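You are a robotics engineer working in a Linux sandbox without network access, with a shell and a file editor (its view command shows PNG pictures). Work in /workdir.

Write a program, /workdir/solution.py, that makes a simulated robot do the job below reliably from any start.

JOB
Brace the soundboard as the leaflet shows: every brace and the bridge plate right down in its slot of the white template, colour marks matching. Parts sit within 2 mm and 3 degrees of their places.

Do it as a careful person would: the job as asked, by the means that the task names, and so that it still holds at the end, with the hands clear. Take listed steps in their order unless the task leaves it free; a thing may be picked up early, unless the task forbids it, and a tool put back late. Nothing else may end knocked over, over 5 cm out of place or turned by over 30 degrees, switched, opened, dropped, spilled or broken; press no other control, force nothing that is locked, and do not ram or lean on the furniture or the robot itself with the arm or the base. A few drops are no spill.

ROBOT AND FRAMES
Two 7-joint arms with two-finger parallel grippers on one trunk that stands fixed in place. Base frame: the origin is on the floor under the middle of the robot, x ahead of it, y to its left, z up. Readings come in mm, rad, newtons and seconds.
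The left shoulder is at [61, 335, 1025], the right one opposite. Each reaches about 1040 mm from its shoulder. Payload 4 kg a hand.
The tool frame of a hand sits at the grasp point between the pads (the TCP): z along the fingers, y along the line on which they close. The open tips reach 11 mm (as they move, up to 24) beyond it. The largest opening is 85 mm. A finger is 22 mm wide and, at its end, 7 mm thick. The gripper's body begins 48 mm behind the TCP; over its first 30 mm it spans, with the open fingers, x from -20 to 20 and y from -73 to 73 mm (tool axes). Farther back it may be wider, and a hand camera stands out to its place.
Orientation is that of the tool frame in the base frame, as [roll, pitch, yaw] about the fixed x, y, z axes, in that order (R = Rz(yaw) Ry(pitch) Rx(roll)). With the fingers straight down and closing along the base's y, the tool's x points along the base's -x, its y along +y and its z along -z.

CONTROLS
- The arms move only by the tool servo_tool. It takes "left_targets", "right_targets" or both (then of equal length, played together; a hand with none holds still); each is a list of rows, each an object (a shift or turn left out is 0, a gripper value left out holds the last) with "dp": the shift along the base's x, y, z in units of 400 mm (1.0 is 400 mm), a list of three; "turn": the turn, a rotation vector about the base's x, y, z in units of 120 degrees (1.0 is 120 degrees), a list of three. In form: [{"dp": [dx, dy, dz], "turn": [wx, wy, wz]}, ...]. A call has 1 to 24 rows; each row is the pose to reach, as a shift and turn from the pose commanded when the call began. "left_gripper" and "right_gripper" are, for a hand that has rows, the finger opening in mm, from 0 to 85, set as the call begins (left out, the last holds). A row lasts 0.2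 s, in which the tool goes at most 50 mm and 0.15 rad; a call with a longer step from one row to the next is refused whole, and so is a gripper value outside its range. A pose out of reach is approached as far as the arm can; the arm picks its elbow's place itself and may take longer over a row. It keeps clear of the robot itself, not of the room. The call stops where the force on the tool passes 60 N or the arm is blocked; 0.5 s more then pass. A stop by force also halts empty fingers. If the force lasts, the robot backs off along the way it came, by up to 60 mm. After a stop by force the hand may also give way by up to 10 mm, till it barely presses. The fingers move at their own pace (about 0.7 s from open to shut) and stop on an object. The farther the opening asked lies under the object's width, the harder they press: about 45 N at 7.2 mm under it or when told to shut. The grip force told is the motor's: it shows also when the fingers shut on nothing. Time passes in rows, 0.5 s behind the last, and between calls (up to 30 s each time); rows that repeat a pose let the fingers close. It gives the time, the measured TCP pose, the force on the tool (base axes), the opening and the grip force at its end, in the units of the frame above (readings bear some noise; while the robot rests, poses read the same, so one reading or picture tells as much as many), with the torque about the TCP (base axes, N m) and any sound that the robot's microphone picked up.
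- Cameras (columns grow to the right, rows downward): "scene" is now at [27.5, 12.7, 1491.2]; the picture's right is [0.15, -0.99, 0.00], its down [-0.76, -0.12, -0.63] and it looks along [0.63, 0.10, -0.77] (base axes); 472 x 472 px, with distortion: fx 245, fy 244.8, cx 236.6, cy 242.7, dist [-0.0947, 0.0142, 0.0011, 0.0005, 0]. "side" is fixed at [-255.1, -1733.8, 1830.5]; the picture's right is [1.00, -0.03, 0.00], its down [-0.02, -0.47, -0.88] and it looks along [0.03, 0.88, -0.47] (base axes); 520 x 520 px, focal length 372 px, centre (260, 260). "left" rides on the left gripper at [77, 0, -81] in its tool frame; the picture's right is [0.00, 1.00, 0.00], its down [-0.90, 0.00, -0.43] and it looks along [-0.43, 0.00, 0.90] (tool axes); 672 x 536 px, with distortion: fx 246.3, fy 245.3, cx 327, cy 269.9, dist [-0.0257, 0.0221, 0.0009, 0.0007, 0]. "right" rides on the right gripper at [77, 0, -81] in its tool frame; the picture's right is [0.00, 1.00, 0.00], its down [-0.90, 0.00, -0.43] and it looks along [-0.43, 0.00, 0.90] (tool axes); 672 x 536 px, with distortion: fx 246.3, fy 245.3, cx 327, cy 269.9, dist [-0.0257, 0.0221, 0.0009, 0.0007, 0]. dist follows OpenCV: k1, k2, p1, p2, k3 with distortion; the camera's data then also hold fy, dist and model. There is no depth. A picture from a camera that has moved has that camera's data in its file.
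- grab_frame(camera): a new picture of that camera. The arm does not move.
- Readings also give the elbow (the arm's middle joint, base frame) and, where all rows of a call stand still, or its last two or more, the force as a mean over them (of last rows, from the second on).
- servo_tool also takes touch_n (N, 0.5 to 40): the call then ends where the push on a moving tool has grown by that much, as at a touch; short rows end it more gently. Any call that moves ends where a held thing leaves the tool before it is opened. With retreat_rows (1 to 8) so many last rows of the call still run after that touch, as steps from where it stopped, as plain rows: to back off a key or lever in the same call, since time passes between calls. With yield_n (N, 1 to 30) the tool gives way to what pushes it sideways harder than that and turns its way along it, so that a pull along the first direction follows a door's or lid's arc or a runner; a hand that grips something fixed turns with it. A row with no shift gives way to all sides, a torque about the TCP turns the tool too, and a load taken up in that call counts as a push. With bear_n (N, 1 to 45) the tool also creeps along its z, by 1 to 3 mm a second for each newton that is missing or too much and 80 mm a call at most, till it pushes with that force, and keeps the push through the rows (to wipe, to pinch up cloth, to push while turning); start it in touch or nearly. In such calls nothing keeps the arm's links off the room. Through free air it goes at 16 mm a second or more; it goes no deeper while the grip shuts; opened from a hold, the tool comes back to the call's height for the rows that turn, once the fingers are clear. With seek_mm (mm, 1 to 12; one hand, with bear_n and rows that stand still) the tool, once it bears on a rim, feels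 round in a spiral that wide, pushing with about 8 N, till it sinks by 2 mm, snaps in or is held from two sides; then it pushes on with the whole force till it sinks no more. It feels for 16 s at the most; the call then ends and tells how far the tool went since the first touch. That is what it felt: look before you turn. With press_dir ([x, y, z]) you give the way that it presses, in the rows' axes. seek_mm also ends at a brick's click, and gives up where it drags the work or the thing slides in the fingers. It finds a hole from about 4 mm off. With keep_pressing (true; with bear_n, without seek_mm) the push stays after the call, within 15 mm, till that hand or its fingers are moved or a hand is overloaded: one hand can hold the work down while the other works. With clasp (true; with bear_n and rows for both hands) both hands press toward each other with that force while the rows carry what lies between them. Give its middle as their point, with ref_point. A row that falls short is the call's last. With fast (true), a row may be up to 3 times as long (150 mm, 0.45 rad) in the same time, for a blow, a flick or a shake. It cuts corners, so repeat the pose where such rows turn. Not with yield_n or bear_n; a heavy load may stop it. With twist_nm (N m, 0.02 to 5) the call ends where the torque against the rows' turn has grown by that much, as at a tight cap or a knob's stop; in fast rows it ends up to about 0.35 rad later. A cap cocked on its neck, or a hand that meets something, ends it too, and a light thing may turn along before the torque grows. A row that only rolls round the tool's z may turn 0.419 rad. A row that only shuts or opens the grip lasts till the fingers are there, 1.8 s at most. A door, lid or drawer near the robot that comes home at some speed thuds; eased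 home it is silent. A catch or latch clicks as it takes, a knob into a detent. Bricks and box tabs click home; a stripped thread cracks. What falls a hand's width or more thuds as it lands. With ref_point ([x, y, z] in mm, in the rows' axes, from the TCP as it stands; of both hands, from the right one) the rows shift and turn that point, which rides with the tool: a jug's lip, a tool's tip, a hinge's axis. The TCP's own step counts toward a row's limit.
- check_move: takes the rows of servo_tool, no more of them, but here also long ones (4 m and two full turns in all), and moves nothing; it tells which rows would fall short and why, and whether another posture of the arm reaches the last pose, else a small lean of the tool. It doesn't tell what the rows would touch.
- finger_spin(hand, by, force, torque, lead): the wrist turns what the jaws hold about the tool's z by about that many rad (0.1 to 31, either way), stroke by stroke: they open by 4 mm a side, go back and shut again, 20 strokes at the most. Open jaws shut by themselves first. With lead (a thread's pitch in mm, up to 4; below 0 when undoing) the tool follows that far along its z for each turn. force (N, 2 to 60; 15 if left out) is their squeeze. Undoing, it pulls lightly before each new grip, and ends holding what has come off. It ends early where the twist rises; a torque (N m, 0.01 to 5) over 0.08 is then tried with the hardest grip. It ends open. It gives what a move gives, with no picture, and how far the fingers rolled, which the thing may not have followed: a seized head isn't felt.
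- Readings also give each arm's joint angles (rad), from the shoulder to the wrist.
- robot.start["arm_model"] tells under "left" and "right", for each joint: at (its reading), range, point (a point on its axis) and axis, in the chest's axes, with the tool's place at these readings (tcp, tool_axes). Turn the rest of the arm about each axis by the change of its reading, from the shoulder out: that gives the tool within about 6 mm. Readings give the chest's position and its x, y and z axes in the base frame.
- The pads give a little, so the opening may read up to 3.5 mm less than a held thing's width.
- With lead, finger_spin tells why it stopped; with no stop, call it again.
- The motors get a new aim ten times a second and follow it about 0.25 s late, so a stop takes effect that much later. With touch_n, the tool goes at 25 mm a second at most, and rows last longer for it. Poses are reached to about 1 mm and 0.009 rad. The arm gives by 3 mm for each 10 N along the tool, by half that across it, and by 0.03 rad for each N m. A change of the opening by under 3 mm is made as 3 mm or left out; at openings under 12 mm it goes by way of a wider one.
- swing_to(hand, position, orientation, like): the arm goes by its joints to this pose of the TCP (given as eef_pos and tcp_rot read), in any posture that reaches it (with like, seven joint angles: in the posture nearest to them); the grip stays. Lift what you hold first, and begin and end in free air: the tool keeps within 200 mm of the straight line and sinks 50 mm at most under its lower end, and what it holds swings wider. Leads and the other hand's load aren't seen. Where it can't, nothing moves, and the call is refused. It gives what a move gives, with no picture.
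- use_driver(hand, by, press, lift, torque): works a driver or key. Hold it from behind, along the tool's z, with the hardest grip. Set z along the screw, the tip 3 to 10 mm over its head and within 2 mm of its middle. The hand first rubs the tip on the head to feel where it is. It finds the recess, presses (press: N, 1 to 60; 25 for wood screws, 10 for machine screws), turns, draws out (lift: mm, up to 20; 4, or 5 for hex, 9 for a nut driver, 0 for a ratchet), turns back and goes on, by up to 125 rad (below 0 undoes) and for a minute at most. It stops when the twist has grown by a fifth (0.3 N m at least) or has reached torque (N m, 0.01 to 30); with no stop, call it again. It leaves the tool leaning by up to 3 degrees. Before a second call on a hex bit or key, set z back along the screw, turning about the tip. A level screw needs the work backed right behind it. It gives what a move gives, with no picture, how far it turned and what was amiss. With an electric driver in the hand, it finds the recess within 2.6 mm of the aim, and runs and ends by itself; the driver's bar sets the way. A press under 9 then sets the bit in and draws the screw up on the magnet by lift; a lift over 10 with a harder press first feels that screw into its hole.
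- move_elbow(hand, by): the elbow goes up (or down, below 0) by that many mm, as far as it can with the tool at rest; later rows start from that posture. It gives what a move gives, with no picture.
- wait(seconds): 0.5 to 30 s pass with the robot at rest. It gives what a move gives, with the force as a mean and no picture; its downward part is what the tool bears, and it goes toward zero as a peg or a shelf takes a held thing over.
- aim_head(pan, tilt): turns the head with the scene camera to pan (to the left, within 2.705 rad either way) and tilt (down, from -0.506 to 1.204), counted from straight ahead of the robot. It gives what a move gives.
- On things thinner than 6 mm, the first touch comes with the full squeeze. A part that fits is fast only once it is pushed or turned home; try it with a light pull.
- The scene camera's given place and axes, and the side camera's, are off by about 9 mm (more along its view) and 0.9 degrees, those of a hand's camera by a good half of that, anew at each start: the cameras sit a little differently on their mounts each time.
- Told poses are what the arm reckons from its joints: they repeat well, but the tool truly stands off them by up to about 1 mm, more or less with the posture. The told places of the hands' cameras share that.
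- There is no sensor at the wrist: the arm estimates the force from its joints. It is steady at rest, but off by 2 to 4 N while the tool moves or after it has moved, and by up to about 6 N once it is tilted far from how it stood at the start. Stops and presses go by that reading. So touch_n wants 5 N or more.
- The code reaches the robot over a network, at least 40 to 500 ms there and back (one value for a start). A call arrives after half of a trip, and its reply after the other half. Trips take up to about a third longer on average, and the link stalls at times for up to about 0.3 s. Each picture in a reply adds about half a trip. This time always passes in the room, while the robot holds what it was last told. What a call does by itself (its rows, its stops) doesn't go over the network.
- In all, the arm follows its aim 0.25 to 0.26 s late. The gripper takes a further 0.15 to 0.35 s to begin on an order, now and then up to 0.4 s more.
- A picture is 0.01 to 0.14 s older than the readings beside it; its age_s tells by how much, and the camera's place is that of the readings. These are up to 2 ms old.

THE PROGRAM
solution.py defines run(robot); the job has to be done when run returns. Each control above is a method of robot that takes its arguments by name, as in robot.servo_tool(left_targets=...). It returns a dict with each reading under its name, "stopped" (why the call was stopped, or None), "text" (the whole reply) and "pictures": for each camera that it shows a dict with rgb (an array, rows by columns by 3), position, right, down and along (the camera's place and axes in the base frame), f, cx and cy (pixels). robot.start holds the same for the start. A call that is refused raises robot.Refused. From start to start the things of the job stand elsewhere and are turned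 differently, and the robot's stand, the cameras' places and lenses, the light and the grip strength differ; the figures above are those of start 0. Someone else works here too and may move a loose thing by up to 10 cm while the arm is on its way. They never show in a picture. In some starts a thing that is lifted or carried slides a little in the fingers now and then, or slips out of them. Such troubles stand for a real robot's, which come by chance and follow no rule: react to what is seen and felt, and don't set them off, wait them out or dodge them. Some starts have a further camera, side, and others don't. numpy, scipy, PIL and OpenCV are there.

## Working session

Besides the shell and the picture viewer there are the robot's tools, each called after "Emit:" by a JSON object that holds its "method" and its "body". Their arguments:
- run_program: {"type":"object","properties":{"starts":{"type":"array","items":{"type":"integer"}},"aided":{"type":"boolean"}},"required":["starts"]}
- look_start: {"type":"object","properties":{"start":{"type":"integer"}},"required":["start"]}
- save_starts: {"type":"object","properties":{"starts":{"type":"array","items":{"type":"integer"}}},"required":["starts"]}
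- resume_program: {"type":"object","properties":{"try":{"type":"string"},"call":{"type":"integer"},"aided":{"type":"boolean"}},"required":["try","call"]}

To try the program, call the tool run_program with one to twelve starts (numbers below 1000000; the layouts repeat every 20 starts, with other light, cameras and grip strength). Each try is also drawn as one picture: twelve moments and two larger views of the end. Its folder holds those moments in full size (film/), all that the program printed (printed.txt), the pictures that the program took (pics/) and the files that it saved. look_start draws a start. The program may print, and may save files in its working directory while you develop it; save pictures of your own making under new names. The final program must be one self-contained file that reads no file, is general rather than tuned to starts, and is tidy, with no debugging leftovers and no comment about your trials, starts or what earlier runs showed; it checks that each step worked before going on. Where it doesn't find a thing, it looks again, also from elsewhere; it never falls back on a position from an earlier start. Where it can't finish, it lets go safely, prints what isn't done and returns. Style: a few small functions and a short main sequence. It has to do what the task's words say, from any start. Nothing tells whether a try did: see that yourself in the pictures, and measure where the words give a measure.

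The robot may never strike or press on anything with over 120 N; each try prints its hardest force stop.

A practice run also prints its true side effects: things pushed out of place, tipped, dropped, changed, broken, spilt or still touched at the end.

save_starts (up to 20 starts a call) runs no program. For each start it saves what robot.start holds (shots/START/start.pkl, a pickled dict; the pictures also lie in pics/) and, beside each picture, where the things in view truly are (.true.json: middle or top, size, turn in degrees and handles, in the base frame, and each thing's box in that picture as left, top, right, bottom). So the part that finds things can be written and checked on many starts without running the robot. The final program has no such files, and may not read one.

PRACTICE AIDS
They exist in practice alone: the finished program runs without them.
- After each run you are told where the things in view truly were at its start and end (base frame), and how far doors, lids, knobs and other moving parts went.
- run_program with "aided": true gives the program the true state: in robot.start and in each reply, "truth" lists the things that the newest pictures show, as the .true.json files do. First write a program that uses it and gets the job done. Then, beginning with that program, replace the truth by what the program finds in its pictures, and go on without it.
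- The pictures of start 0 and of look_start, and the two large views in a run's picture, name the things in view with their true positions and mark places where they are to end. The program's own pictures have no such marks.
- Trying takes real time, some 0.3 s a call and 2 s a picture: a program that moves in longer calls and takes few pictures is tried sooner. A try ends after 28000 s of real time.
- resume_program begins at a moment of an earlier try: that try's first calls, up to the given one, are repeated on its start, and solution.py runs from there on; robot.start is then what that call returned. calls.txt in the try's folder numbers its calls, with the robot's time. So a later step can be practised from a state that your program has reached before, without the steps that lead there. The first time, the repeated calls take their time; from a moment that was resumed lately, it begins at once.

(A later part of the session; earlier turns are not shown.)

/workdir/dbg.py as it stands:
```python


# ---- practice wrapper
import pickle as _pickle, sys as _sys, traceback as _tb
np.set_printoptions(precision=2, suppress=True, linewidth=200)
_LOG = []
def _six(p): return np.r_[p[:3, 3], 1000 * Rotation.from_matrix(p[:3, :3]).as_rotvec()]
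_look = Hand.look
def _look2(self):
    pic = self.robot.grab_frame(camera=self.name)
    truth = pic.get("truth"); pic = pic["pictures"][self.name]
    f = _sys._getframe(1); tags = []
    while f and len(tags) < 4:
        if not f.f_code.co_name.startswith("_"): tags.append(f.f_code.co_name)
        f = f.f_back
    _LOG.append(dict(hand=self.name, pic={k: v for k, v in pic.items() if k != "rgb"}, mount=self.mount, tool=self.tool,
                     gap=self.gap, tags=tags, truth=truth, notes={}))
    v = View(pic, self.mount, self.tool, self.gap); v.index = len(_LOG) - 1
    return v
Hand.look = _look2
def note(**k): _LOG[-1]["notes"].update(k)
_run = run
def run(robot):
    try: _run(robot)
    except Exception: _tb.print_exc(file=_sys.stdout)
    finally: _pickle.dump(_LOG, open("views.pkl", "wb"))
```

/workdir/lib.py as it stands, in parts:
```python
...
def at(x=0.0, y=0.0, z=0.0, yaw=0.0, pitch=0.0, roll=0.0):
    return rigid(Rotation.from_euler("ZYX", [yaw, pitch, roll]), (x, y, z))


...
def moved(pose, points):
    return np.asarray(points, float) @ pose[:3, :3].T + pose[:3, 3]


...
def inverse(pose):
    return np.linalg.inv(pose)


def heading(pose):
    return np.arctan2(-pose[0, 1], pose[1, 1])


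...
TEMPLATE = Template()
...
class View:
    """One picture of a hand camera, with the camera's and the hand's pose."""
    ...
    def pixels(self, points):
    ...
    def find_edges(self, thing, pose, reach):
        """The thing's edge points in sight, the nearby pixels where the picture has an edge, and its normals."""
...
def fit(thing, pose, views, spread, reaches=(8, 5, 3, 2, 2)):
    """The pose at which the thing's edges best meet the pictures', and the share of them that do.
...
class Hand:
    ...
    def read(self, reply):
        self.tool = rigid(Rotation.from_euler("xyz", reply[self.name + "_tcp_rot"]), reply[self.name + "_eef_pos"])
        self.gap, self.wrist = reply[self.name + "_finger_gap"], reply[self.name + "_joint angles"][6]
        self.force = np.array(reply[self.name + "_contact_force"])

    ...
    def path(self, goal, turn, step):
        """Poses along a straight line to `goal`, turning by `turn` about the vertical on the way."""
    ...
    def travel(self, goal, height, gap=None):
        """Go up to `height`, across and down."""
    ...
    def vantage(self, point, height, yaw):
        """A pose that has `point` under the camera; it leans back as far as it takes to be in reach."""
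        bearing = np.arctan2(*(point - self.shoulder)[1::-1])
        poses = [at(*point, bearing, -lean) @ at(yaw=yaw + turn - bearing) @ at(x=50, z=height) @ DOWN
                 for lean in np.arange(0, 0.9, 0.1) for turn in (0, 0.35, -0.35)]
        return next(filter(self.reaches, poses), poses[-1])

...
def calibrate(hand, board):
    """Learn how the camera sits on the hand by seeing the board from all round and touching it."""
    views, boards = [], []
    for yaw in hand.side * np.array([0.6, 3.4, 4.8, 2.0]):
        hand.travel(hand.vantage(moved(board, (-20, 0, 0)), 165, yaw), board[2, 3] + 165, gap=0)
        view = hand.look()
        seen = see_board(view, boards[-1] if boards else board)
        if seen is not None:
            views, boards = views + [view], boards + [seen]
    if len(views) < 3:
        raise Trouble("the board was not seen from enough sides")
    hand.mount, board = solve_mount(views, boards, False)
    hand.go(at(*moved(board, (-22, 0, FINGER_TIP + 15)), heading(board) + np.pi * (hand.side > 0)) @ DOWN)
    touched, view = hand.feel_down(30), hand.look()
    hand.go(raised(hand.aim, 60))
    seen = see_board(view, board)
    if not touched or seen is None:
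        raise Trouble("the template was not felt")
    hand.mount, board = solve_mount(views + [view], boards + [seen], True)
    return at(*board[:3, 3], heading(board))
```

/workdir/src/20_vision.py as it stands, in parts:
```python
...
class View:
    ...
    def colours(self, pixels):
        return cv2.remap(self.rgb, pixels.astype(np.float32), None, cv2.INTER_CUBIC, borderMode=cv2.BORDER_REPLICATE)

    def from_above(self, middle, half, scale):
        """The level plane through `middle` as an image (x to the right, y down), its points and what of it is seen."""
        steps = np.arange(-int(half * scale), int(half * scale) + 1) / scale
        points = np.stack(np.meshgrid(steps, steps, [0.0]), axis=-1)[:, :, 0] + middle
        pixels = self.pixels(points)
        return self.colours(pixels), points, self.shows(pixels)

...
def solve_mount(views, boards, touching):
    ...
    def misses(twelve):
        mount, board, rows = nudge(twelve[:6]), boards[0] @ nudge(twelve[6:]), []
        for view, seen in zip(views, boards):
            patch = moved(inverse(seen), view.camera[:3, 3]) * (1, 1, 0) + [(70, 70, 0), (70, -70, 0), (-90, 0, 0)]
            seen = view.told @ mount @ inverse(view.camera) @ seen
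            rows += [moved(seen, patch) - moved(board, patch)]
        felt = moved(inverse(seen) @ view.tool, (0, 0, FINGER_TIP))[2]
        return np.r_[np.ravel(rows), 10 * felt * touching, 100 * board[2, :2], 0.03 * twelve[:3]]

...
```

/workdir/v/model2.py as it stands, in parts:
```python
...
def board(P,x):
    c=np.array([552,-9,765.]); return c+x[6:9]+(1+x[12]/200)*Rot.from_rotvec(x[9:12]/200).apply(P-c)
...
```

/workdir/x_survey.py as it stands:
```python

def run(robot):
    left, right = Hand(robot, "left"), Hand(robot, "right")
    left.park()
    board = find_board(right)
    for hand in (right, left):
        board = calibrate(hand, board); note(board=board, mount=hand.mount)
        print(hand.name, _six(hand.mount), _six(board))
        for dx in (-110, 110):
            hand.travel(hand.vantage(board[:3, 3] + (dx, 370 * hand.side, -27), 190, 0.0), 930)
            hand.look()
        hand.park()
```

```bash
cd /workdir && cat > v/util.py <<'E'
import sys,pickle,glob,json,os
sys.path.insert(0,'/workdir')
from lib import *
from PIL import Image
np.set_printoptions(precision=2,suppress=True,linewidth=200)
def six(p): return np.r_[p[:3,3],1000*Rotation.from_matrix(p[:3,:3]).as_rotvec()]
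def rundir(n): return glob.glob(f'/workdir/runs/{n:03d}_*') if isinstance(n,int) else glob.glob(f'/workdir/runs/*{n}')[-1:]
class Run:
    def __init__(s,d):
        s.d=d; s.log=pickle.load(open(d+'/views.pkl','rb'))
        s.files=sorted([f for f in glob.glob(d+'/pics/*.png') if not os.path.basename(f).startswith('000')],key=lambda f:int(os.path.basename(f).split('_')[0]))
        if len(s.files)!=len(s.log): print('mismatch',len(s.files),len(s.log))
        s.start=int(d.split('start')[-1].split('_')[0])
    def view(s,i,mount=None):
        e=s.log[i]; pic=dict(e['pic'],rgb=np.array(Image.open(s.files[i]).convert('RGB')))
        v=View(pic,e['mount'] if mount is None else mount,e['tool'],e['gap']); v.index=i; return v
    def list(s):
        for i,e in enumerate(s.log): print(i,os.path.basename(s.files[i]),e['tags'],e['tool'][:3,3],round(np.degrees(heading(e['tool']))),e['gap'],list(e['notes']))
def load(name): return Run(sorted(glob.glob(f'/workdir/runs/*{name}'))[-1])
def layout(s):
    T={}
    for f in glob.glob(f'/workdir/shots/{s%20}/pics/*.true.json'):
        for t in json.load(open(f))['things']: T[(t['name'],tuple(t['centre']))]=t
    return list(T.values())
def bgr(v): return np.ascontiguousarray(v.rgb.astype(np.uint8)[...,::-1])
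def draw(v,th,pose,s=3,crop=True,im=None):
    P,u,n,w=v.find_edges(th,pose,2); q=v.pixels(moved(pose,P))
    if im is None: im=cv2.resize(bgr(v),None,fx=s,fy=s,interpolation=cv2.INTER_CUBIC)
    for a,ww in zip(q,w): cv2.circle(im,tuple(np.int32((a+.5)*s)),1,(0,255,0) if ww>.2 else (0,0,255),-1)
    if not crop or not len(q): return im
    lo=np.int32(np.maximum(q.min(0)-14,0)*s); hi=np.int32((q.max(0)+14)*s); return im[lo[1]:hi[1],lo[0]:hi[0]]
def sheet(ims,fn='/workdir/v/a.png',W=1400):
    rows=[];x=0;cur=[]
    for i in ims:
        i=i[:,:W]
        if i.ndim==2: i=np.dstack([i]*3)
        if x+i.shape[1]>W: rows.append(cur);cur=[];x=0
        cur.append(i);x+=i.shape[1]
    rows.append(cur); out=[]
    for r in rows:
        R=np.zeros((max(i.shape[0] for i in r),W,3),np.uint8);x=0
        for i in r: R[:i.shape[0],x:x+i.shape[1]]=np.clip(i,0,255);x+=i.shape[1]
        out.append(R)
    cv2.imwrite(fn,np.vstack(out))
E
cat > v/t6.py <<'E'
from util import *
r=load('006_start20'); r.list()
B=at(602,82.7,767,-np.pi/2)
for i in range(len(r.log)):
    v=r.view(i); p,sh=fit(TEMPLATE,B,[v],(8,8,8,.02,.02,.04)); print(i,six(p),round(sh,2),six(v.told@inverse(v.told)@r.log[i]['mount']))
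sheet([draw(r.view(i),TEMPLATE,B,1,False) for i in (-1,-2,-3,-4)])
E
python v/t6.py; tail -5 runs/006_start20/calls.txt | cut -c1-300
```

```text
0 005_right.png ['find_board', 'run', 'run', '<module>'] [ 477.9   25.5 1029.9] -17 0.0 []
1 007_right.png ['calibrate', 'run', 'run', '<module>'] [631.9  61.1 932.6] -34 0.0 []
2 011_right.png ['calibrate', 'run', 'run', '<module>'] [554.5 112.  932.5] 165 0.0 []
3 013_right.png ['calibrate', 'run', 'run', '<module>'] [577.2 137.1 933.2] 105 0.0 []
4 016_right.png ['calibrate', 'run', 'run', '<module>'] [581.9  54.  933.2] -114 0.0 []
5 020_right.png ['calibrate', 'run', 'run', '<module>'] [602.  103.3 791.1] -91 0.0 ['board', 'mount']
6 025_right.png ['run', 'run', '<module>'] [ 542.6 -287.8  929.9] 0 0.0 []
7 031_right.png ['run', 'run', '<module>'] [ 740.5 -272.6  934.3] 20 0.0 []
8 038_left.png ['calibrate', 'run', 'run', '<module>'] [642.8 131.3 933.3] 35 0.0 []
9 042_left.png ['calibrate', 'run', 'run', '<module>'] [553.6  89.2 932. ] -165 0.0 []
10 044_left.png ['calibrate', 'run', 'run', '<module>'] [606.5  52.5 931.9] -85 0.0 []
11 047_left.png ['calibrate', 'run', 'run', '<module>'] [581.5 147.3 931.7] 114 0.0 []
12 050_left.png ['calibrate', 'run', 'run', '<module>'] [601.4 104.9 791. ] 100 0.0 []
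0 [  602.78    79.72   762.11     1.92     4.77 -1577.52] 0.96 [0. 0. 0. 0. 0. 0.]
1 [  604.79    81.55   763.19     7.95     3.46 -1577.85] 1.0 [ 0. -0.  0.  0.  0.  0.]
2 [  600.04    81.57   762.13     0.79    -0.76 -1578.52] 1.0 [ 0.  0.  0. -0. -0.  0.]
3 [  601.49    84.06   763.       1.46     0.14 -1578.16] 1.0 [0. 0. 0. 0. 0. 0.]
4 [  601.23    79.77   762.27     5.94     0.33 -1580.4 ] 1.0 [ 0. -0. -0.  0. -0.  0.]
5 [  600.89    81.88   772.14    -0.83    -1.13 -1580.54] 0.96 [ -0.     1.95 -10.09  -2.36  -2.43   1.06]
6 [  596.07    82.64   766.47    -1.25    -0.48 -1558.31] 0.99 [ -0.94  -0.19  -5.6   -1.93   8.83 -20.77]
7 [  596.04    79.75   766.23    -1.31     0.05 -1557.  ] 1.0 [ -0.94  -0.19  -5.6   -1.93   8.83 -20.77]
8 [  606.83    80.71   755.26     0.1     -1.34 -1577.81] 1.0 [ 0. -0.  0. -0.  0.  0.]
9 [  597.74    86.66   755.24     6.06     4.78 -1578.84] 1.0 [ 0.  0. -0.  0.  0.  0.]
10 [  597.32    79.25   755.46     0.73     6.48 -1579.17] 1.0 [ 0.  0.  0. -0. -0. -0.]
11 [  604.67    87.71   755.12     6.16    -1.42 -1578.05] 1.0 [-0. -0.  0. -0. -0.  0.]
12 [  600.71    83.22   767.22    -5.06     1.23 -1549.24] 0.08 [  -1.76   -3.81   -0.56   -1.37   81.01 -160.9 ]
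36 74.7 s grab_frame
37 76.2 s servo_tool
38 77.7 s servo_tool
39 77.8 s grab_frame
40 78.8 s servo_tool
```

```bash
cd /workdir && python - <<'E'
s=open('src/50_setup.py').read()
s=s.replace('''    for yaw in hand.side * np.array([0.6, 3.4, 4.8, 2.0]):
        hand.travel(hand.vantage(moved(board, (-20, 0, 0)), 165, yaw), board[2, 3] + 165, gap=0)
''','''    for x, y, yaw in ((-130, -40, 0.6), (-130, 0, 4.8), (0, -90, 3.4), (110, 0, 2.0)):
        hand.travel(hand.vantage(moved(board, (x * hand.side, y, 0)), 165, yaw * hand.side), board[2, 3] + 165, gap=0)
''')
open('src/50_setup.py','w').write(s)
s=open('src/20_vision.py').read()
s=s.replace("0.03 * twelve[:3]]","0.03 * twelve[:3], 10 * twelve[3:6]]")
open('src/20_vision.py','w').write(s)
E
cat src/*.py x_survey.py dbg.py > solution.py; cat src/*.py > lib.py; python -c "import solution"
```

```text
(no output)
```

Emit:
{"method": "run_program", "body": {"starts": [20,21,24,25,26,30,32,35,37,38]}}

```text
start 20: the program ran to its end; ended at 98 s after 51 calls; force stops 0; side effects: none; picture: runs/007_start20/film.png
truly, at the start (base frame, mm): red-marked cross brace middle [627.0, 372.0, 747.0], turned 0.0 degrees; blue-marked cross brace middle [607.0, -166.0, 747.0], turned 7.0 degrees; thick upper brace middle [586.0, -222.0, 748.0], turned -4.0 degrees; long tone bar middle [533.0, 412.0, 747.0], turned 11.0 degrees; short tone bar middle [543.0, 461.0, 747.0], turned 10.0 degrees; short brace middle [816.0, 364.0, 745.0], turned 34.0 degrees; short brace middle [711.0, 473.0, 745.0], turned 16.0 degrees; short brace middle [668.0, 553.0, 745.0], turned 118.0 degrees; short brace middle [459.0, -300.0, 745.0], turned -19.0 degrees; short brace middle [661.0, -282.0, 745.0], turned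 177.0 degrees; short brace middle [565.0, -323.0, 745.0], turned -21.0 degrees; rosewood bridge plate middle [735.0, -265.0, 759.0], turned -5.0 degrees; wing nut middle [607.0, 722.0, 759.0], turned -48.0 degrees; wing nut middle [652.0, 722.0, 759.0], turned -48.0 degrees; spruce soundboard middle [602.0, 91.0, 754.0], turned -90.0 degrees; wing nut middle [607.0, 780.0, 759.0], turned -70.0 degrees
truly, at the end (base frame, mm): red-marked cross brace middle [627.0, 372.0, 747.0], turned 0.0 degrees; blue-marked cross brace middle [607.0, -166.0, 747.0], turned 7.0 degrees; thick upper brace middle [586.0, -222.0, 748.0], turned -4.0 degrees; long tone bar middle [533.0, 412.0, 747.0], turned 11.0 degrees; short tone bar middle [543.0, 461.0, 747.0], turned 10.0 degrees; short brace middle [816.0, 364.0, 745.0], turned 34.0 degrees; short brace middle [711.0, 473.0, 745.0], turned 16.0 degrees; short brace middle [668.0, 553.0, 745.0], turned 118.0 degrees; short brace middle [459.0, -300.0, 745.0], turned -19.0 degrees; short brace middle [661.0, -282.0, 745.0], turned 177.0 degrees; short brace middle [565.0, -323.0, 745.0], turned -21.0 degrees; rosewood bridge plate middle [735.0, -265.0, 759.0], turned -5.0 degrees; wing nut middle [607.0, 722.0, 759.0], turned -48.0 degrees
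right [-0.14  0.11 -5.19 -1.84  2.66 -9.16] [  601.84    81.67   766.88     0.       0.   -1569.98]
left [  3.42   2.02 -12.58  -2.75   7.04  -5.38] [  601.84    83.04   767.34     0.       0.   -1570.15]

start 21: the program ran to its end; ended at 85 s after 48 calls; force stops 0; side effects: none; picture: runs/007_start21/film.png
truly, at the start (base frame, mm): red-marked cross brace middle [488.0, 330.0, 747.0], turned 4.0 degrees; blue-marked cross brace middle [444.0, -172.0, 747.0], turned -7.0 degrees; thick upper brace middle [397.0, -218.0, 748.0], turned 1.0 degrees; long tone bar middle [406.0, 384.0, 747.0], turned 10.0 degrees; short tone bar middle [357.0, 471.0, 747.0], turned -34.0 degrees; short brace middle [588.0, 389.0, 745.0], turned -128.0 degrees; short brace middle [541.0, 439.0, 745.0], turned 20.0 degrees; short brace middle [475.0, 445.0, 745.0], turned 48.0 degrees; short brace middle [389.0, -252.0, 745.0], turned -18.0 degrees; short brace middle [378.0, -324.0, 745.0], turned -20.0 degrees; short brace middle [505.0, -303.0, 745.0], turned 21.0 degrees; rosewood bridge plate middle [626.0, -268.0, 759.0], turned -2.0 degrees; spruce soundboard middle [452.0, 91.0, 754.0], turned -90.0 degrees; wing nut middle [502.0, 722.0, 759.0], turned -48.0 degrees; wing nut middle [457.0, 722.0, 759.0], turned -48.0 degrees; brass locating pin middle [550.0, 752.0, 766.0], turned -90.0 degrees
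truly, at the end (base frame, mm): red-marked cross brace middle [488.0, 330.0, 747.0], turned 4.0 degrees; blue-marked cross brace middle [444.0, -172.0, 747.0], turned -7.0 degrees; thick upper brace middle [397.0, -218.0, 748.0], turned 1.0 degrees; long tone bar middle [406.0, 384.0, 747.0], turned 10.0 degrees; short tone bar middle [357.0, 471.0, 747.0], turned -34.0 degrees; short brace middle [588.0, 389.0, 745.0], turned -128.0 degrees; short brace middle [541.0, 439.0, 745.0], turned 20.0 degrees; short brace middle [475.0, 445.0, 745.0], turned 48.0 degrees; short brace middle [389.0, -252.0, 745.0], turned -18.0 degrees; short brace middle [378.0, -324.0, 745.0], turned -20.0 degrees; short brace middle [505.0, -303.0, 745.0], turned 21.0 degrees; rosewood bridge plate middle [626.0, -268.0, 759.0], turned -2.0 degrees; wing nut middle [457.0, 722.0, 759.0], turned -48.0 degrees; blue fret eraser middle [547.0, -630.0, 752.0], turned -97.0 degrees; wing nut middle [502.0, 722.0, 759.0], turned -48.0 degrees; wing nut middle [457.0, 780.0, 759.0], turned -70.0 degrees
right [ 5.14  6.98 -4.75 -4.49  0.78  3.19] [  450.64    82.98   766.96    -0.      -0.   -1572.05]
left [  2.75   1.96 -10.95  -2.93 -11.87  -6.48] [  450.9     81.23   767.13    -0.      -0.   -1570.91]

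start 24: the program ran to its end; ended at 97 s after 49 calls; force stops 0; side effects: none; picture: runs/007_start24/film.png
truly, at the start (base frame, mm): red-marked cross brace middle [569.0, 303.0, 747.0], turned -5.0 degrees; blue-marked cross brace middle [600.0, -191.0, 747.0], turned 0.0 degrees; thick upper brace middle [556.0, -255.0, 748.0], turned -12.0 degrees; long tone bar middle [508.0, 392.0, 747.0], turned -146.0 degrees; short tone bar middle [496.0, 480.0, 747.0], turned -166.0 degrees; short brace middle [795.0, 310.0, 745.0], turned 12.0 degrees; short brace middle [687.0, 383.0, 745.0], turned -101.0 degrees; short brace middle [810.0, 397.0, 745.0], turned 56.0 degrees; short brace middle [588.0, -367.0, 745.0], turned -10.0 degrees; short brace middle [464.0, -321.0, 745.0], turned -120.0 degrees; short brace middle [620.0, -319.0, 745.0], turned 37.0 degrees; rosewood bridge plate middle [719.0, -306.0, 759.0], turned 5.0 degrees; spruce soundboard middle [602.0, 41.0, 754.0], turned -90.0 degrees
truly, at the end (base frame, mm): red-marked cross brace middle [569.0, 303.0, 747.0], turned -5.0 degrees; blue-marked cross brace middle [600.0, -191.0, 747.0], turned 0.0 degrees; thick upper brace middle [556.0, -255.0, 748.0], turned -12.0 degrees; long tone bar middle [508.0, 392.0, 747.0], turned -146.0 degrees; short tone bar middle [496.0, 480.0, 747.0], turned -166.0 degrees; short brace middle [795.0, 310.0, 745.0], turned 12.0 degrees; short brace middle [687.0, 383.0, 745.0], turned -101.0 degrees; short brace middle [810.0, 397.0, 745.0], turned 56.0 degrees; short brace middle [588.0, -367.0, 745.0], turned -10.0 degrees; short brace middle [464.0, -321.0, 745.0], turned -120.0 degrees; short brace middle [620.0, -319.0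, 745.0], turned 37.0 degrees; rosewood bridge plate middle [719.0, -306.0, 759.0], turned 5.0 degrees; wing nut middle [607.0, 672.0, 759.0], turned -48.0 degrees
right [ 4.46  1.74 -2.47  0.25  0.44  1.97] [  602.29    32.9    767.74     0.       0.   -1570.09]
left [ 2.77 -0.28  0.18  3.05 -8.98  7.65] [  601.62    30.78   767.44     0.       0.   -1570.74]

start 25: the program ran to its end; ended at 85 s after 49 calls; force stops 0; side effects: none; picture: runs/007_start25/film.png
truly, at the start (base frame, mm): red-marked cross brace middle [452.0, 368.0, 747.0], turned -2.0 degrees; blue-marked cross brace middle [417.0, -153.0, 747.0], turned 2.0 degrees; thick upper brace middle [357.0, -206.0, 748.0], turned 12.0 degrees; long tone bar middle [436.0, 545.0, 747.0], turned 161.0 degrees; short tone bar middle [322.0, 484.0, 747.0], turned 81.0 degrees; short brace middle [584.0, 434.0, 745.0], turned -21.0 degrees; short brace middle [481.0, 442.0, 745.0], turned -66.0 degrees; short brace middle [568.0, 495.0, 745.0], turned -3.0 degrees; short brace middle [356.0, -313.0, 745.0], turned -30.0 degrees; short brace middle [329.0, -254.0, 745.0], turned -178.0 degrees; short brace middle [510.0, -241.0, 745.0], turned 5.0 degrees; rosewood bridge plate middle [597.0, -293.0, 759.0], turned 5.0 degrees; spruce soundboard middle [452.0, 91.0, 754.0], turned -90.0 degrees; wing nut middle [457.0, 722.0, 759.0], turned -48.0 degrees; wing nut middle [502.0, 722.0, 759.0], turned -48.0 degrees; brass locating pin middle [550.0, 752.0, 766.0], turned -90.0 degrees
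truly, at the end (base frame, mm): red-marked cross brace middle [452.0, 368.0, 747.0], turned -2.0 degrees; blue-marked cross brace middle [417.0, -153.0, 747.0], turned 2.0 degrees; thick upper brace middle [357.0, -206.0, 748.0], turned 12.0 degrees; long tone bar middle [436.0, 545.0, 747.0], turned 161.0 degrees; short tone bar middle [322.0, 484.0, 747.0], turned 81.0 degrees; short brace middle [584.0, 434.0, 745.0], turned -21.0 degrees; short brace middle [481.0, 442.0, 745.0], turned -66.0 degrees; short brace middle [568.0, 495.0, 745.0], turned -3.0 degrees; short brace middle [356.0, -313.0, 745.0], turned -30.0 degrees; short brace middle [329.0, -254.0, 745.0], turned -178.0 degrees; short brace middle [510.0, -241.0, 745.0], turned 5.0 degrees; rosewood bridge plate middle [597.0, -293.0, 759.0], turned 5.0 degrees; wing nut middle [457.0, 722.0, 759.0], turned -48.0 degrees; blue fret eraser middle [547.0, -630.0, 752.0], turned -97.0 degrees; wing nut middle [502.0, 722.0, 759.0], turned -48.0 degrees; brass slide middle [567.0, -715.0, 769.0], turned -90.0 degrees
right [-3.58  5.73 -2.35  9.92  8.87  7.08] [  451.73    81.87   766.54    -0.      -0.   -1570.84]
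left [ 0.9   4.09 -2.29 10.06 -7.64  6.61] [  452.72    83.82   767.42     0.       0.   -1569.12]

start 26: the program ran to its end; ended at 124 s after 51 calls; force stops 0; side effects: none; picture: runs/007_start26/film.png
truly, at the start (base frame, mm): red-marked cross brace middle [583.0, 299.0, 747.0], turned 6.0 degrees; blue-marked cross brace middle [592.0, -199.0, 747.0], turned 4.0 degrees; thick upper brace middle [536.0, -282.0, 748.0], turned 2.0 degrees; long tone bar middle [527.0, 402.0, 747.0], turned -177.0 degrees; short tone bar middle [591.0, 491.0, 747.0], turned -123.0 degrees; short brace middle [671.0, 348.0, 745.0], turned -1.0 degrees; short brace middle [820.0, 376.0, 745.0], turned 41.0 degrees; short brace middle [731.0, 429.0, 745.0], turned -138.0 degrees; short brace middle [511.0, -349.0, 745.0], turned -37.0 degrees; short brace middle [470.0, -391.0, 745.0], turned -10.0 degrees; short brace middle [605.0, -367.0, 745.0], turned 19.0 degrees; rosewood bridge plate middle [714.0, -309.0, 759.0], turned 30.0 degrees; spruce soundboard middle [602.0, 41.0, 754.0], turned -90.0 degrees; wing nut middle [607.0, 672.0, 759.0], turned -48.0 degrees; wing nut middle [652.0, 672.0, 759.0], turned -48.0 degrees; wing nut middle [607.0, 730.0, 759.0], turned -70.0 degrees
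truly, at the end (base frame, mm): red-marked cross brace middle [583.0, 299.0, 747.0], turned 6.0 degrees; blue-marked cross brace middle [592.0, -199.0, 747.0], turned 4.0 degrees; thick upper brace middle [536.0, -282.0, 748.0], turned 2.0 degrees; long tone bar middle [527.0, 402.0, 747.0], turned -177.0 degrees; short tone bar middle [591.0, 491.0, 747.0], turned -123.0 degrees; short brace middle [671.0, 348.0, 745.0], turned -1.0 degrees; short brace middle [820.0, 376.0, 745.0], turned 41.0 degrees; short brace middle [731.0, 429.0, 745.0], turned -138.0 degrees; short brace middle [511.0, -349.0, 745.0], turned -37.0 degrees; short brace middle [470.0, -391.0, 745.0], turned -10.0 degrees; short brace middle [605.0, -367.0, 745.0], turned 19.0 degrees; rosewood bridge plate middle [714.0, -309.0, 759.0], turned 30.0 degrees; wing nut middle [607.0, 672.0, 759.0], turned -48.0 degrees
right [-6.29 -3.62 -0.58  6.34  0.82  1.51] [  601.12    32.62   767.04     0.       0.   -1570.4 ]
left [ -4.56  -4.76   6.96 -12.41   0.69  -2.94] [  601.25    31.85   767.47     0.       0.   -1569.37]

start 30: the program ran to its end; ended at 105 s after 50 calls; force stops 0; side effects: none; picture: runs/007_start30/film.png
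truly, at the start (base frame, mm): red-marked cross brace middle [707.0, 355.0, 747.0], turned -2.0 degrees; blue-marked cross brace middle [595.0, -142.0, 747.0], turned -1.0 degrees; thick upper brace middle [539.0, -223.0, 748.0], turned -1.0 degrees; long tone bar middle [539.0, 539.0, 747.0], turned -59.0 degrees; short tone bar middle [526.0, 423.0, 747.0], turned -10.0 degrees; short brace middle [638.0, 455.0, 745.0], turned -2.0 degrees; short brace middle [690.0, 472.0, 745.0], turned 90.0 degrees; short brace middle [726.0, 397.0, 745.0], turned 29.0 degrees; short brace middle [482.0, -268.0, 745.0], turned -3.0 degrees; short brace middle [443.0, -310.0, 745.0], turned 159.0 degrees; short brace middle [481.0, -180.0, 745.0], turned -21.0 degrees; rosewood bridge plate middle [840.0, -249.0, 759.0], turned -29.0 degrees; spruce soundboard middle [602.0, 91.0, 754.0], turned -90.0 degrees
truly, at the end (base frame, mm): red-marked cross brace middle [707.0, 355.0, 747.0], turned -2.0 degrees; blue-marked cross brace middle [595.0, -142.0, 747.0], turned -1.0 degrees; thick upper brace middle [539.0, -223.0, 748.0], turned -1.0 degrees; long tone bar middle [539.0, 539.0, 747.0], turned -59.0 degrees; short tone bar middle [526.0, 423.0, 747.0], turned -10.0 degrees; short brace middle [638.0, 455.0, 745.0], turned -2.0 degrees; short brace middle [690.0, 472.0, 745.0], turned 90.0 degrees; short brace middle [726.0, 397.0, 745.0], turned 29.0 degrees; short brace middle [482.0, -268.0, 745.0], turned -3.0 degrees; short brace middle [443.0, -310.0, 745.0], turned 159.0 degrees; rosewood bridge plate middle [840.0, -249.0, 759.0], turned -29.0 degrees; wing nut middle [607.0, 722.0, 759.0], turned -48.0 degrees
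right [-1.79 -1.86  7.95 -4.82 -0.26  1.75] [  602.12    82.42   767.31    -0.      -0.   -1571.99]
left [ 5.21  7.6  -5.78  1.12  5.77 -8.14] [  602.01    81.62   767.3      0.       0.   -1570.71]

start 32: the program ran to its end; ended at 118 s after 52 calls; force stops 0; side effects: none; picture: runs/007_start32/film.png
truly, at the start (base frame, mm): red-marked cross brace middle [587.0, 333.0, 747.0], turned 1.0 degrees; blue-marked cross brace middle [576.0, -178.0, 747.0], turned 3.0 degrees; thick upper brace middle [558.0, -219.0, 748.0], turned 0.0 degrees; long tone bar middle [606.0, 383.0, 747.0], turned 3.0 degrees; short tone bar middle [511.0, 469.0, 747.0], turned 160.0 degrees; short brace middle [783.0, 404.0, 745.0], turned 113.0 degrees; short brace middle [838.0, 464.0, 745.0], turned -125.0 degrees; short brace middle [656.0, 465.0, 745.0], turned 84.0 degrees; short brace middle [511.0, -310.0, 745.0], turned -29.0 degrees; short brace middle [431.0, -290.0, 745.0], turned -22.0 degrees; short brace middle [654.0, -315.0, 745.0], turned 25.0 degrees; rosewood bridge plate middle [822.0, -279.0, 759.0], turned -29.0 degrees; spruce soundboard middle [602.0, 91.0, 754.0], turned -90.0 degrees; wing nut middle [607.0, 722.0, 759.0], turned -48.0 degrees
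truly, at the end (base frame, mm): red-marked cross brace middle [587.0, 333.0, 747.0], turned 1.0 degrees; blue-marked cross brace middle [576.0, -178.0, 747.0], turned 3.0 degrees; thick upper brace middle [558.0, -219.0, 748.0], turned 0.0 degrees; long tone bar middle [606.0, 383.0, 747.0], turned 3.0 degrees; short tone bar middle [511.0, 469.0, 747.0], turned 160.0 degrees; short brace middle [783.0, 404.0, 745.0], turned 113.0 degrees; short brace middle [838.0, 464.0, 745.0], turned -125.0 degrees; short brace middle [656.0, 465.0, 745.0], turned 84.0 degrees; short brace middle [511.0, -310.0, 745.0], turned -29.0 degrees; short brace middle [431.0, -290.0, 745.0], turned -22.0 degrees; short brace middle [654.0, -315.0, 745.0], turned 25.0 degrees; rosewood bridge plate middle [822.0, -279.0, 759.0], turned -29.0 degrees
right [ 4.34  4.07  4.71  2.37 10.88 -6.44] [  603.11    82.23   766.84    -0.      -0.   -1571.1 ]
left [ 0.21  7.62 -1.78  1.34 -3.61 -4.07] [  601.45    83.48   766.88     0.       0.   -1569.51]

start 35: the program ran to its end; ended at 88 s after 46 calls; force stops 0; side effects: none; picture: runs/007_start35/film.png
truly, at the start (base frame, mm): red-marked cross brace middle [560.0, 246.0, 747.0], turned 9.0 degrees; blue-marked cross brace middle [510.0, -276.0, 747.0], turned 1.0 degrees; thick upper brace middle [467.0, -329.0, 748.0], turned 0.0 degrees; long tone bar middle [325.0, 317.0, 747.0], turned -88.0 degrees; short tone bar middle [452.0, 383.0, 747.0], turned -69.0 degrees; short brace middle [529.0, 309.0, 745.0], turned -19.0 degrees; short brace middle [603.0, 364.0, 745.0], turned -6.0 degrees; short brace middle [596.0, 452.0, 745.0], turned 31.0 degrees; short brace middle [382.0, -363.0, 745.0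], turned -14.0 degrees; short brace middle [358.0, -432.0, 745.0], turned -2.0 degrees; short brace middle [479.0, -393.0, 745.0], turned 12.0 degrees; rosewood bridge plate middle [614.0, -364.0, 759.0], turned -9.0 degrees; spruce soundboard middle [502.0, -9.0, 754.0], turned -90.0 degrees; leaflet middle [827.0, -99.0, 873.0], turned -98.0 degrees; wing nut middle [507.0, 622.0, 759.0], turned -48.0 degrees; wing nut middle [552.0, 622.0, 759.0], turned -48.0 degrees
truly, at the end (base frame, mm): red-marked cross brace middle [560.0, 246.0, 747.0], turned 9.0 degrees; blue-marked cross brace middle [510.0, -276.0, 747.0], turned 1.0 degrees; thick upper brace middle [467.0, -329.0, 748.0], turned 0.0 degrees; long tone bar middle [325.0, 317.0, 747.0], turned -88.0 degrees; short tone bar middle [452.0, 383.0, 747.0], turned -69.0 degrees; short brace middle [529.0, 309.0, 745.0], turned -19.0 degrees; short brace middle [603.0, 364.0, 745.0], turned -6.0 degrees; short brace middle [596.0, 452.0, 745.0], turned 31.0 degrees; short brace middle [382.0, -363.0, 745.0], turned -14.0 degrees; short brace middle [358.0, -432.0, 745.0], turned -2.0 degrees; short brace middle [479.0, -393.0, 745.0], turned 12.0 degrees; rosewood bridge plate middle [614.0, -364.0, 759.0], turned -9.0 degrees; wing nut middle [507.0, 622.0, 759.0], turned -48.0 degrees; wing nut middle [507.0, 680.0, 759.0], turned -70.0 degrees; wing nut middle [552.0, 622.0, 759.0], turned -48.0 degrees; wing nut middle [552.0, 680.0, 759.0], turned -70.0 degrees
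right [-0.86  5.28 -1.36 -1.81 12.68 -0.04] [  502.39   -16.6    767.45    -0.      -0.   -1570.81]
left [-1.65  6.22  5.03  4.24  7.2   2.48] [  501.19   -17.1    767.06     0.       0.   -1568.82]

start 37: the program ran to its end; ended at 92 s after 50 calls; force stops 0; side effects: none; picture: runs/007_start37/film.png
truly, at the start (base frame, mm): red-marked cross brace middle [503.0, 231.0, 747.0], turned 2.0 degrees; blue-marked cross brace middle [495.0, -271.0, 747.0], turned -179.0 degrees; thick upper brace middle [421.0, -303.0, 748.0], turned -1.0 degrees; long tone bar middle [497.0, 327.0, 747.0], turned -134.0 degrees; short tone bar middle [644.0, 446.0, 747.0], turned 157.0 degrees; short brace middle [644.0, 284.0, 745.0], turned -26.0 degrees; short brace middle [628.0, 342.0, 745.0], turned 93.0 degrees; short brace middle [596.0, 376.0, 745.0], turned 104.0 degrees; short brace middle [501.0, -349.0, 745.0], turned 17.0 degrees; short brace middle [383.0, -416.0, 745.0], turned 119.0 degrees; short brace middle [384.0, -357.0, 745.0], turned -21.0 degrees; rosewood bridge plate middle [648.0, -390.0, 759.0], turned 13.0 degrees; spruce soundboard middle [502.0, -9.0, 754.0], turned -90.0 degrees; wing nut middle [552.0, 622.0, 759.0], turned -48.0 degrees; wing nut middle [507.0, 622.0, 759.0], turned -48.0 degrees; leaflet middle [823.0, 111.0, 873.0], turned -81.0 degrees
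truly, at the end (base frame, mm): red-marked cross brace middle [503.0, 231.0, 747.0], turned 2.0 degrees; blue-marked cross brace middle [495.0, -271.0, 747.0], turned -179.0 degrees; thick upper brace middle [421.0, -303.0, 748.0], turned -1.0 degrees; long tone bar middle [497.0, 327.0, 747.0], turned -134.0 degrees; short tone bar middle [644.0, 446.0, 747.0], turned 157.0 degrees; short brace middle [644.0, 284.0, 745.0], turned -26.0 degrees; short brace middle [628.0, 342.0, 745.0], turned 93.0 degrees; short brace middle [596.0, 376.0, 745.0], turned 104.0 degrees; short brace middle [501.0, -349.0, 745.0], turned 17.0 degrees; short brace middle [383.0, -416.0, 745.0], turned 119.0 degrees; short brace middle [384.0, -357.0, 745.0], turned -21.0 degrees; rosewood bridge plate middle [648.0, -390.0, 759.0], turned 13.0 degrees; wing nut middle [507.0, 622.0, 759.0], turned -48.0 degrees; wing nut middle [507.0, 680.0, 759.0], turned -70.0 degrees; wing nut middle [552.0, 622.0, 759.0], turned -48.0 degrees; wing nut middle [552.0, 680.0, 759.0], turned -70.0 degrees
right [ 0.64 -2.46  6.06  5.31  5.25 -1.06] [  503.51   -17.97   767.49    -0.      -0.   -1573.69]
left [ 2.82 -2.27  2.86  5.47  3.54  1.71] [  501.78   -16.53   766.78     0.       0.   -1569.09]

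start 38: the program ran to its end; ended at 105 s after 51 calls; force stops 0; side effects: none; picture: runs/007_start38/film.png
truly, at the start (base frame, mm): red-marked cross brace middle [508.0, 235.0, 747.0], turned 3.0 degrees; blue-marked cross brace middle [558.0, -258.0, 747.0], turned -6.0 degrees; thick upper brace middle [533.0, -319.0, 748.0], turned 4.0 degrees; long tone bar middle [738.0, 348.0, 747.0], turned 67.0 degrees; short tone bar middle [533.0, 452.0, 747.0], turned -100.0 degrees; short brace middle [571.0, 328.0, 745.0], turned 21.0 degrees; short brace middle [652.0, 336.0, 745.0], turned 34.0 degrees; short brace middle [514.0, 293.0, 745.0], turned 9.0 degrees; short brace middle [474.0, -412.0, 745.0], turned -18.0 degrees; short brace middle [408.0, -424.0, 745.0], turned 97.0 degrees; short brace middle [591.0, -427.0, 745.0], turned -29.0 degrees; rosewood bridge plate middle [708.0, -377.0, 759.0], turned -14.0 degrees; spruce soundboard middle [552.0, -9.0, 754.0], turned -90.0 degrees; wing nut middle [557.0, 622.0, 759.0], turned -48.0 degrees; wing nut middle [602.0, 622.0, 759.0], turned -48.0 degrees; brass locating pin middle [650.0, 652.0, 766.0], turned -90.0 degrees
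truly, at the end (base frame, mm): red-marked cross brace middle [508.0, 235.0, 747.0], turned 3.0 degrees; blue-marked cross brace middle [558.0, -258.0, 747.0], turned -6.0 degrees; thick upper brace middle [533.0, -319.0, 748.0], turned 4.0 degrees; long tone bar middle [738.0, 348.0, 747.0], turned 67.0 degrees; short tone bar middle [533.0, 452.0, 747.0], turned -100.0 degrees; short brace middle [571.0, 328.0, 745.0], turned 21.0 degrees; short brace middle [652.0, 336.0, 745.0], turned 34.0 degrees; short brace middle [514.0, 293.0, 745.0], turned 9.0 degrees; short brace middle [474.0, -412.0, 745.0], turned -18.0 degrees; short brace middle [408.0, -424.0, 745.0], turned 97.0 degrees; short brace middle [591.0, -427.0, 745.0], turned -29.0 degrees; rosewood bridge plate middle [708.0, -377.0, 759.0], turned -14.0 degrees; wing nut middle [557.0, 622.0, 759.0], turned -48.0 degrees; wing nut middle [557.0, 680.0, 759.0], turned -70.0 degrees; wing nut middle [602.0, 622.0, 759.0], turned -48.0 degrees; wing nut middle [557.0, 738.0, 759.0], turned -55.0 degrees
right [ 0.13  9.04 -1.92  8.44  2.26  7.14] [  551.54   -16.91   766.82    -0.      -0.   -1571.3 ]
left [ 2.52  1.86 -2.07 -4.65 -0.53 -0.23] [  550.38   -18.13   766.77    -0.      -0.   -1572.88]
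```

```bash
cd /workdir && cat > v/t7.py <<'E'
from util import *
ims=[]
for d in rundir(7)[:6]:
    r=Run(d); B=[e['notes']['board'] for e in r.log if 'board' in e['notes']][-1]
    for i in (-2,-1):
        v=r.view(i); im,P,seen=v.from_above(np.r_[v.camera[:2,3]+(20,0),750],230,.75); im[~seen]*=.4
        ims.append(im[...,::-1])
sheet(ims)
E
python v/t7.py
```

```text
(no output)
```

View /workdir/v/a.png

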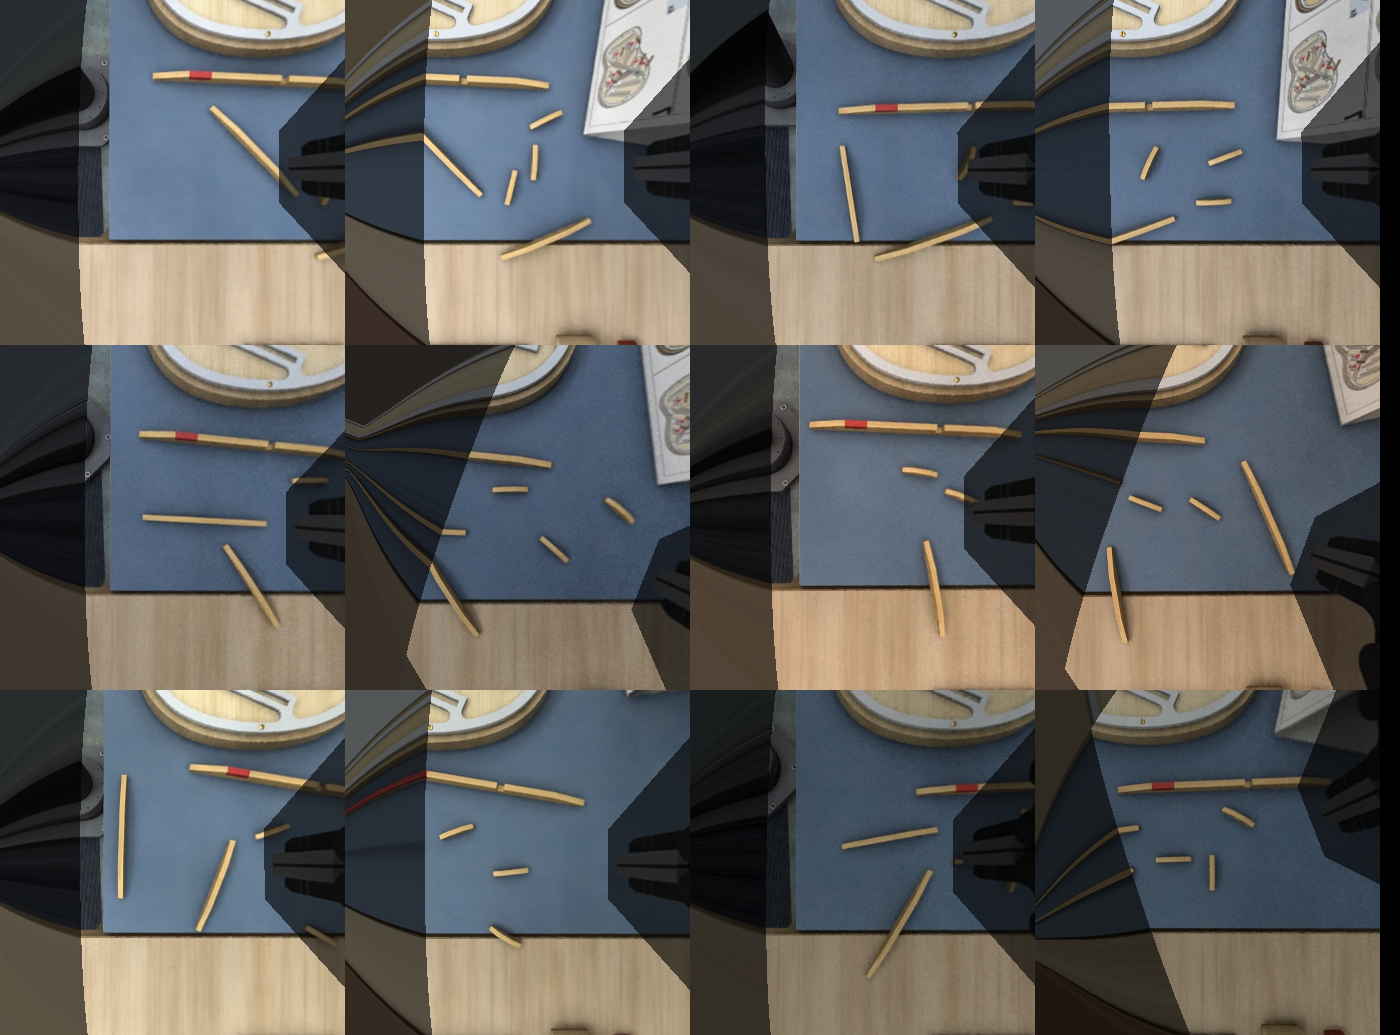

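```bash
cd /workdir && cat > v/t7.py <<'E'
from util import *
ims=[];th=[]
for d in rundir(7):
    r=Run(d); I=[i for i,e in enumerate(r.log) if e['tags'][0]=='run']
    for i in I[:2]:
        v=r.view(i); im,P,seen=v.from_above(np.r_[v.camera[:2,3]+(20,0),750],230,.6); im[~seen]*=.4
        ims.append(im[...,::-1])
    out=[]
    for t in layout(r.start):
        if t['name'].startswith('blue-m'): p=at(*t['centre'][:2],755,np.radians(t['yaw'])); pts=[moved(p,q) for q in ((-87,0,0),(-50,0,0),(-50,25,-15))]; k=I[0]
        elif t['name'].startswith('rosew'): p=at(*t['centre'][:2],760,np.radians(t['yaw'])); pts=[moved(p,q) for q in ((0,10,0),(0,0,0),(22,40,-10),(-22,-40,-10))]; k=I[1]
        elif t['name'].startswith('red-m'): p=at(*t['centre'][:2],755,np.radians(t['yaw'])); pts=[moved(p,q) for q in ((-87,0,0),(-50,0,0),(-50,25,-15),(-50,280,-15))]; k=I[2]
        else: continue
        v=r.view(k); out.append((t['name'][:3],v.colours(v.pixels(np.array(pts))[None])[0].round().astype(int).tolist()))
    print(r.start,*sorted(out))
sheet(ims)
E
python v/t7.py
```

```text
37 ('blu', [[71, 119, 217], [254, 219, 149], [105, 131, 157]]) ('red', [[208, 79, 78], [230, 193, 137], [104, 124, 150], [199, 176, 146]]) ('ros', [[101, 72, 65], [84, 65, 59], [130, 99, 74], [133, 98, 75]])
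25 ('blu', [[62, 90, 164], [182, 154, 105], [69, 84, 104]]) ('red', [[179, 67, 66], [201, 167, 113], [89, 106, 132], [180, 162, 138]]) ('ros', [[86, 63, 58], [71, 55, 52], [107, 81, 64], [105, 79, 61]])
26 ('blu', [[67, 104, 193], [218, 181, 126], [77, 95, 114]]) ('red', [[169, 67, 67], [188, 158, 110], [80, 93, 117], [158, 142, 117]]) ('ros', [[84, 62, 56], [70, 55, 51], [105, 79, 65], [110, 80, 62]])
38 ('blu', [[70, 101, 177], [223, 178, 116], [73, 83, 94]]) ('red', [[205, 71, 66], [222, 172, 112], [93, 105, 121], [189, 157, 120]]) ('ros', [[84, 57, 49], [70, 49, 43], [110, 77, 56], [116, 82, 61]])
35 ('blu', [[73, 103, 172], [222, 177, 111], [89, 103, 115]]) ('red', [[198, 70, 64], [218, 182, 118], [93, 114, 134], [216, 198, 167]]) ('ros', [[93, 66, 55], [80, 59, 51], [120, 87, 64], [118, 85, 61]])
30 ('blu', [[74, 110, 192], [221, 185, 124], [57, 67, 76]]) ('red', [[117, 38, 35], [146, 124, 84], [62, 76, 92], [139, 126, 103]]) ('ros', [[95, 65, 55], [79, 57, 49], [104, 107, 108], [127, 92, 64]])
20 ('blu', [[85, 131, 223], [245, 223, 152], [107, 133, 155]]) ('red', [[189, 67, 64], [206, 174, 117], [89, 108, 126], [204, 188, 158]]) ('ros', [[97, 71, 61], [84, 65, 57], [131, 98, 73], [130, 99, 73]])
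32 ('blu', [[70, 103, 178], [198, 167, 111], [84, 103, 122]]) ('red', [[168, 66, 65], [189, 160, 109], [78, 94, 112], [156, 139, 112]]) ('ros', [[83, 59, 52], [68, 51, 44], [86, 91, 95], [109, 81, 60]])
24 ('blu', [[90, 128, 212], [255, 218, 146], [70, 79, 88]]) ('red', [[256, 95, 86], [254, 235, 154], [129, 150, 166], [240, 206, 157]]) ('ros', [[122, 83, 70], [103, 76, 64], [152, 108, 75], [158, 113, 79]])
21 ('blu', [[68, 99, 172], [218, 180, 110], [83, 98, 109]]) ('red', [[159, 52, 46], [183, 150, 94], [75, 88, 99], [171, 152, 119]]) ('ros', [[84, 59, 48], [69, 51, 41], [101, 74, 52], [110, 77, 54]])
```

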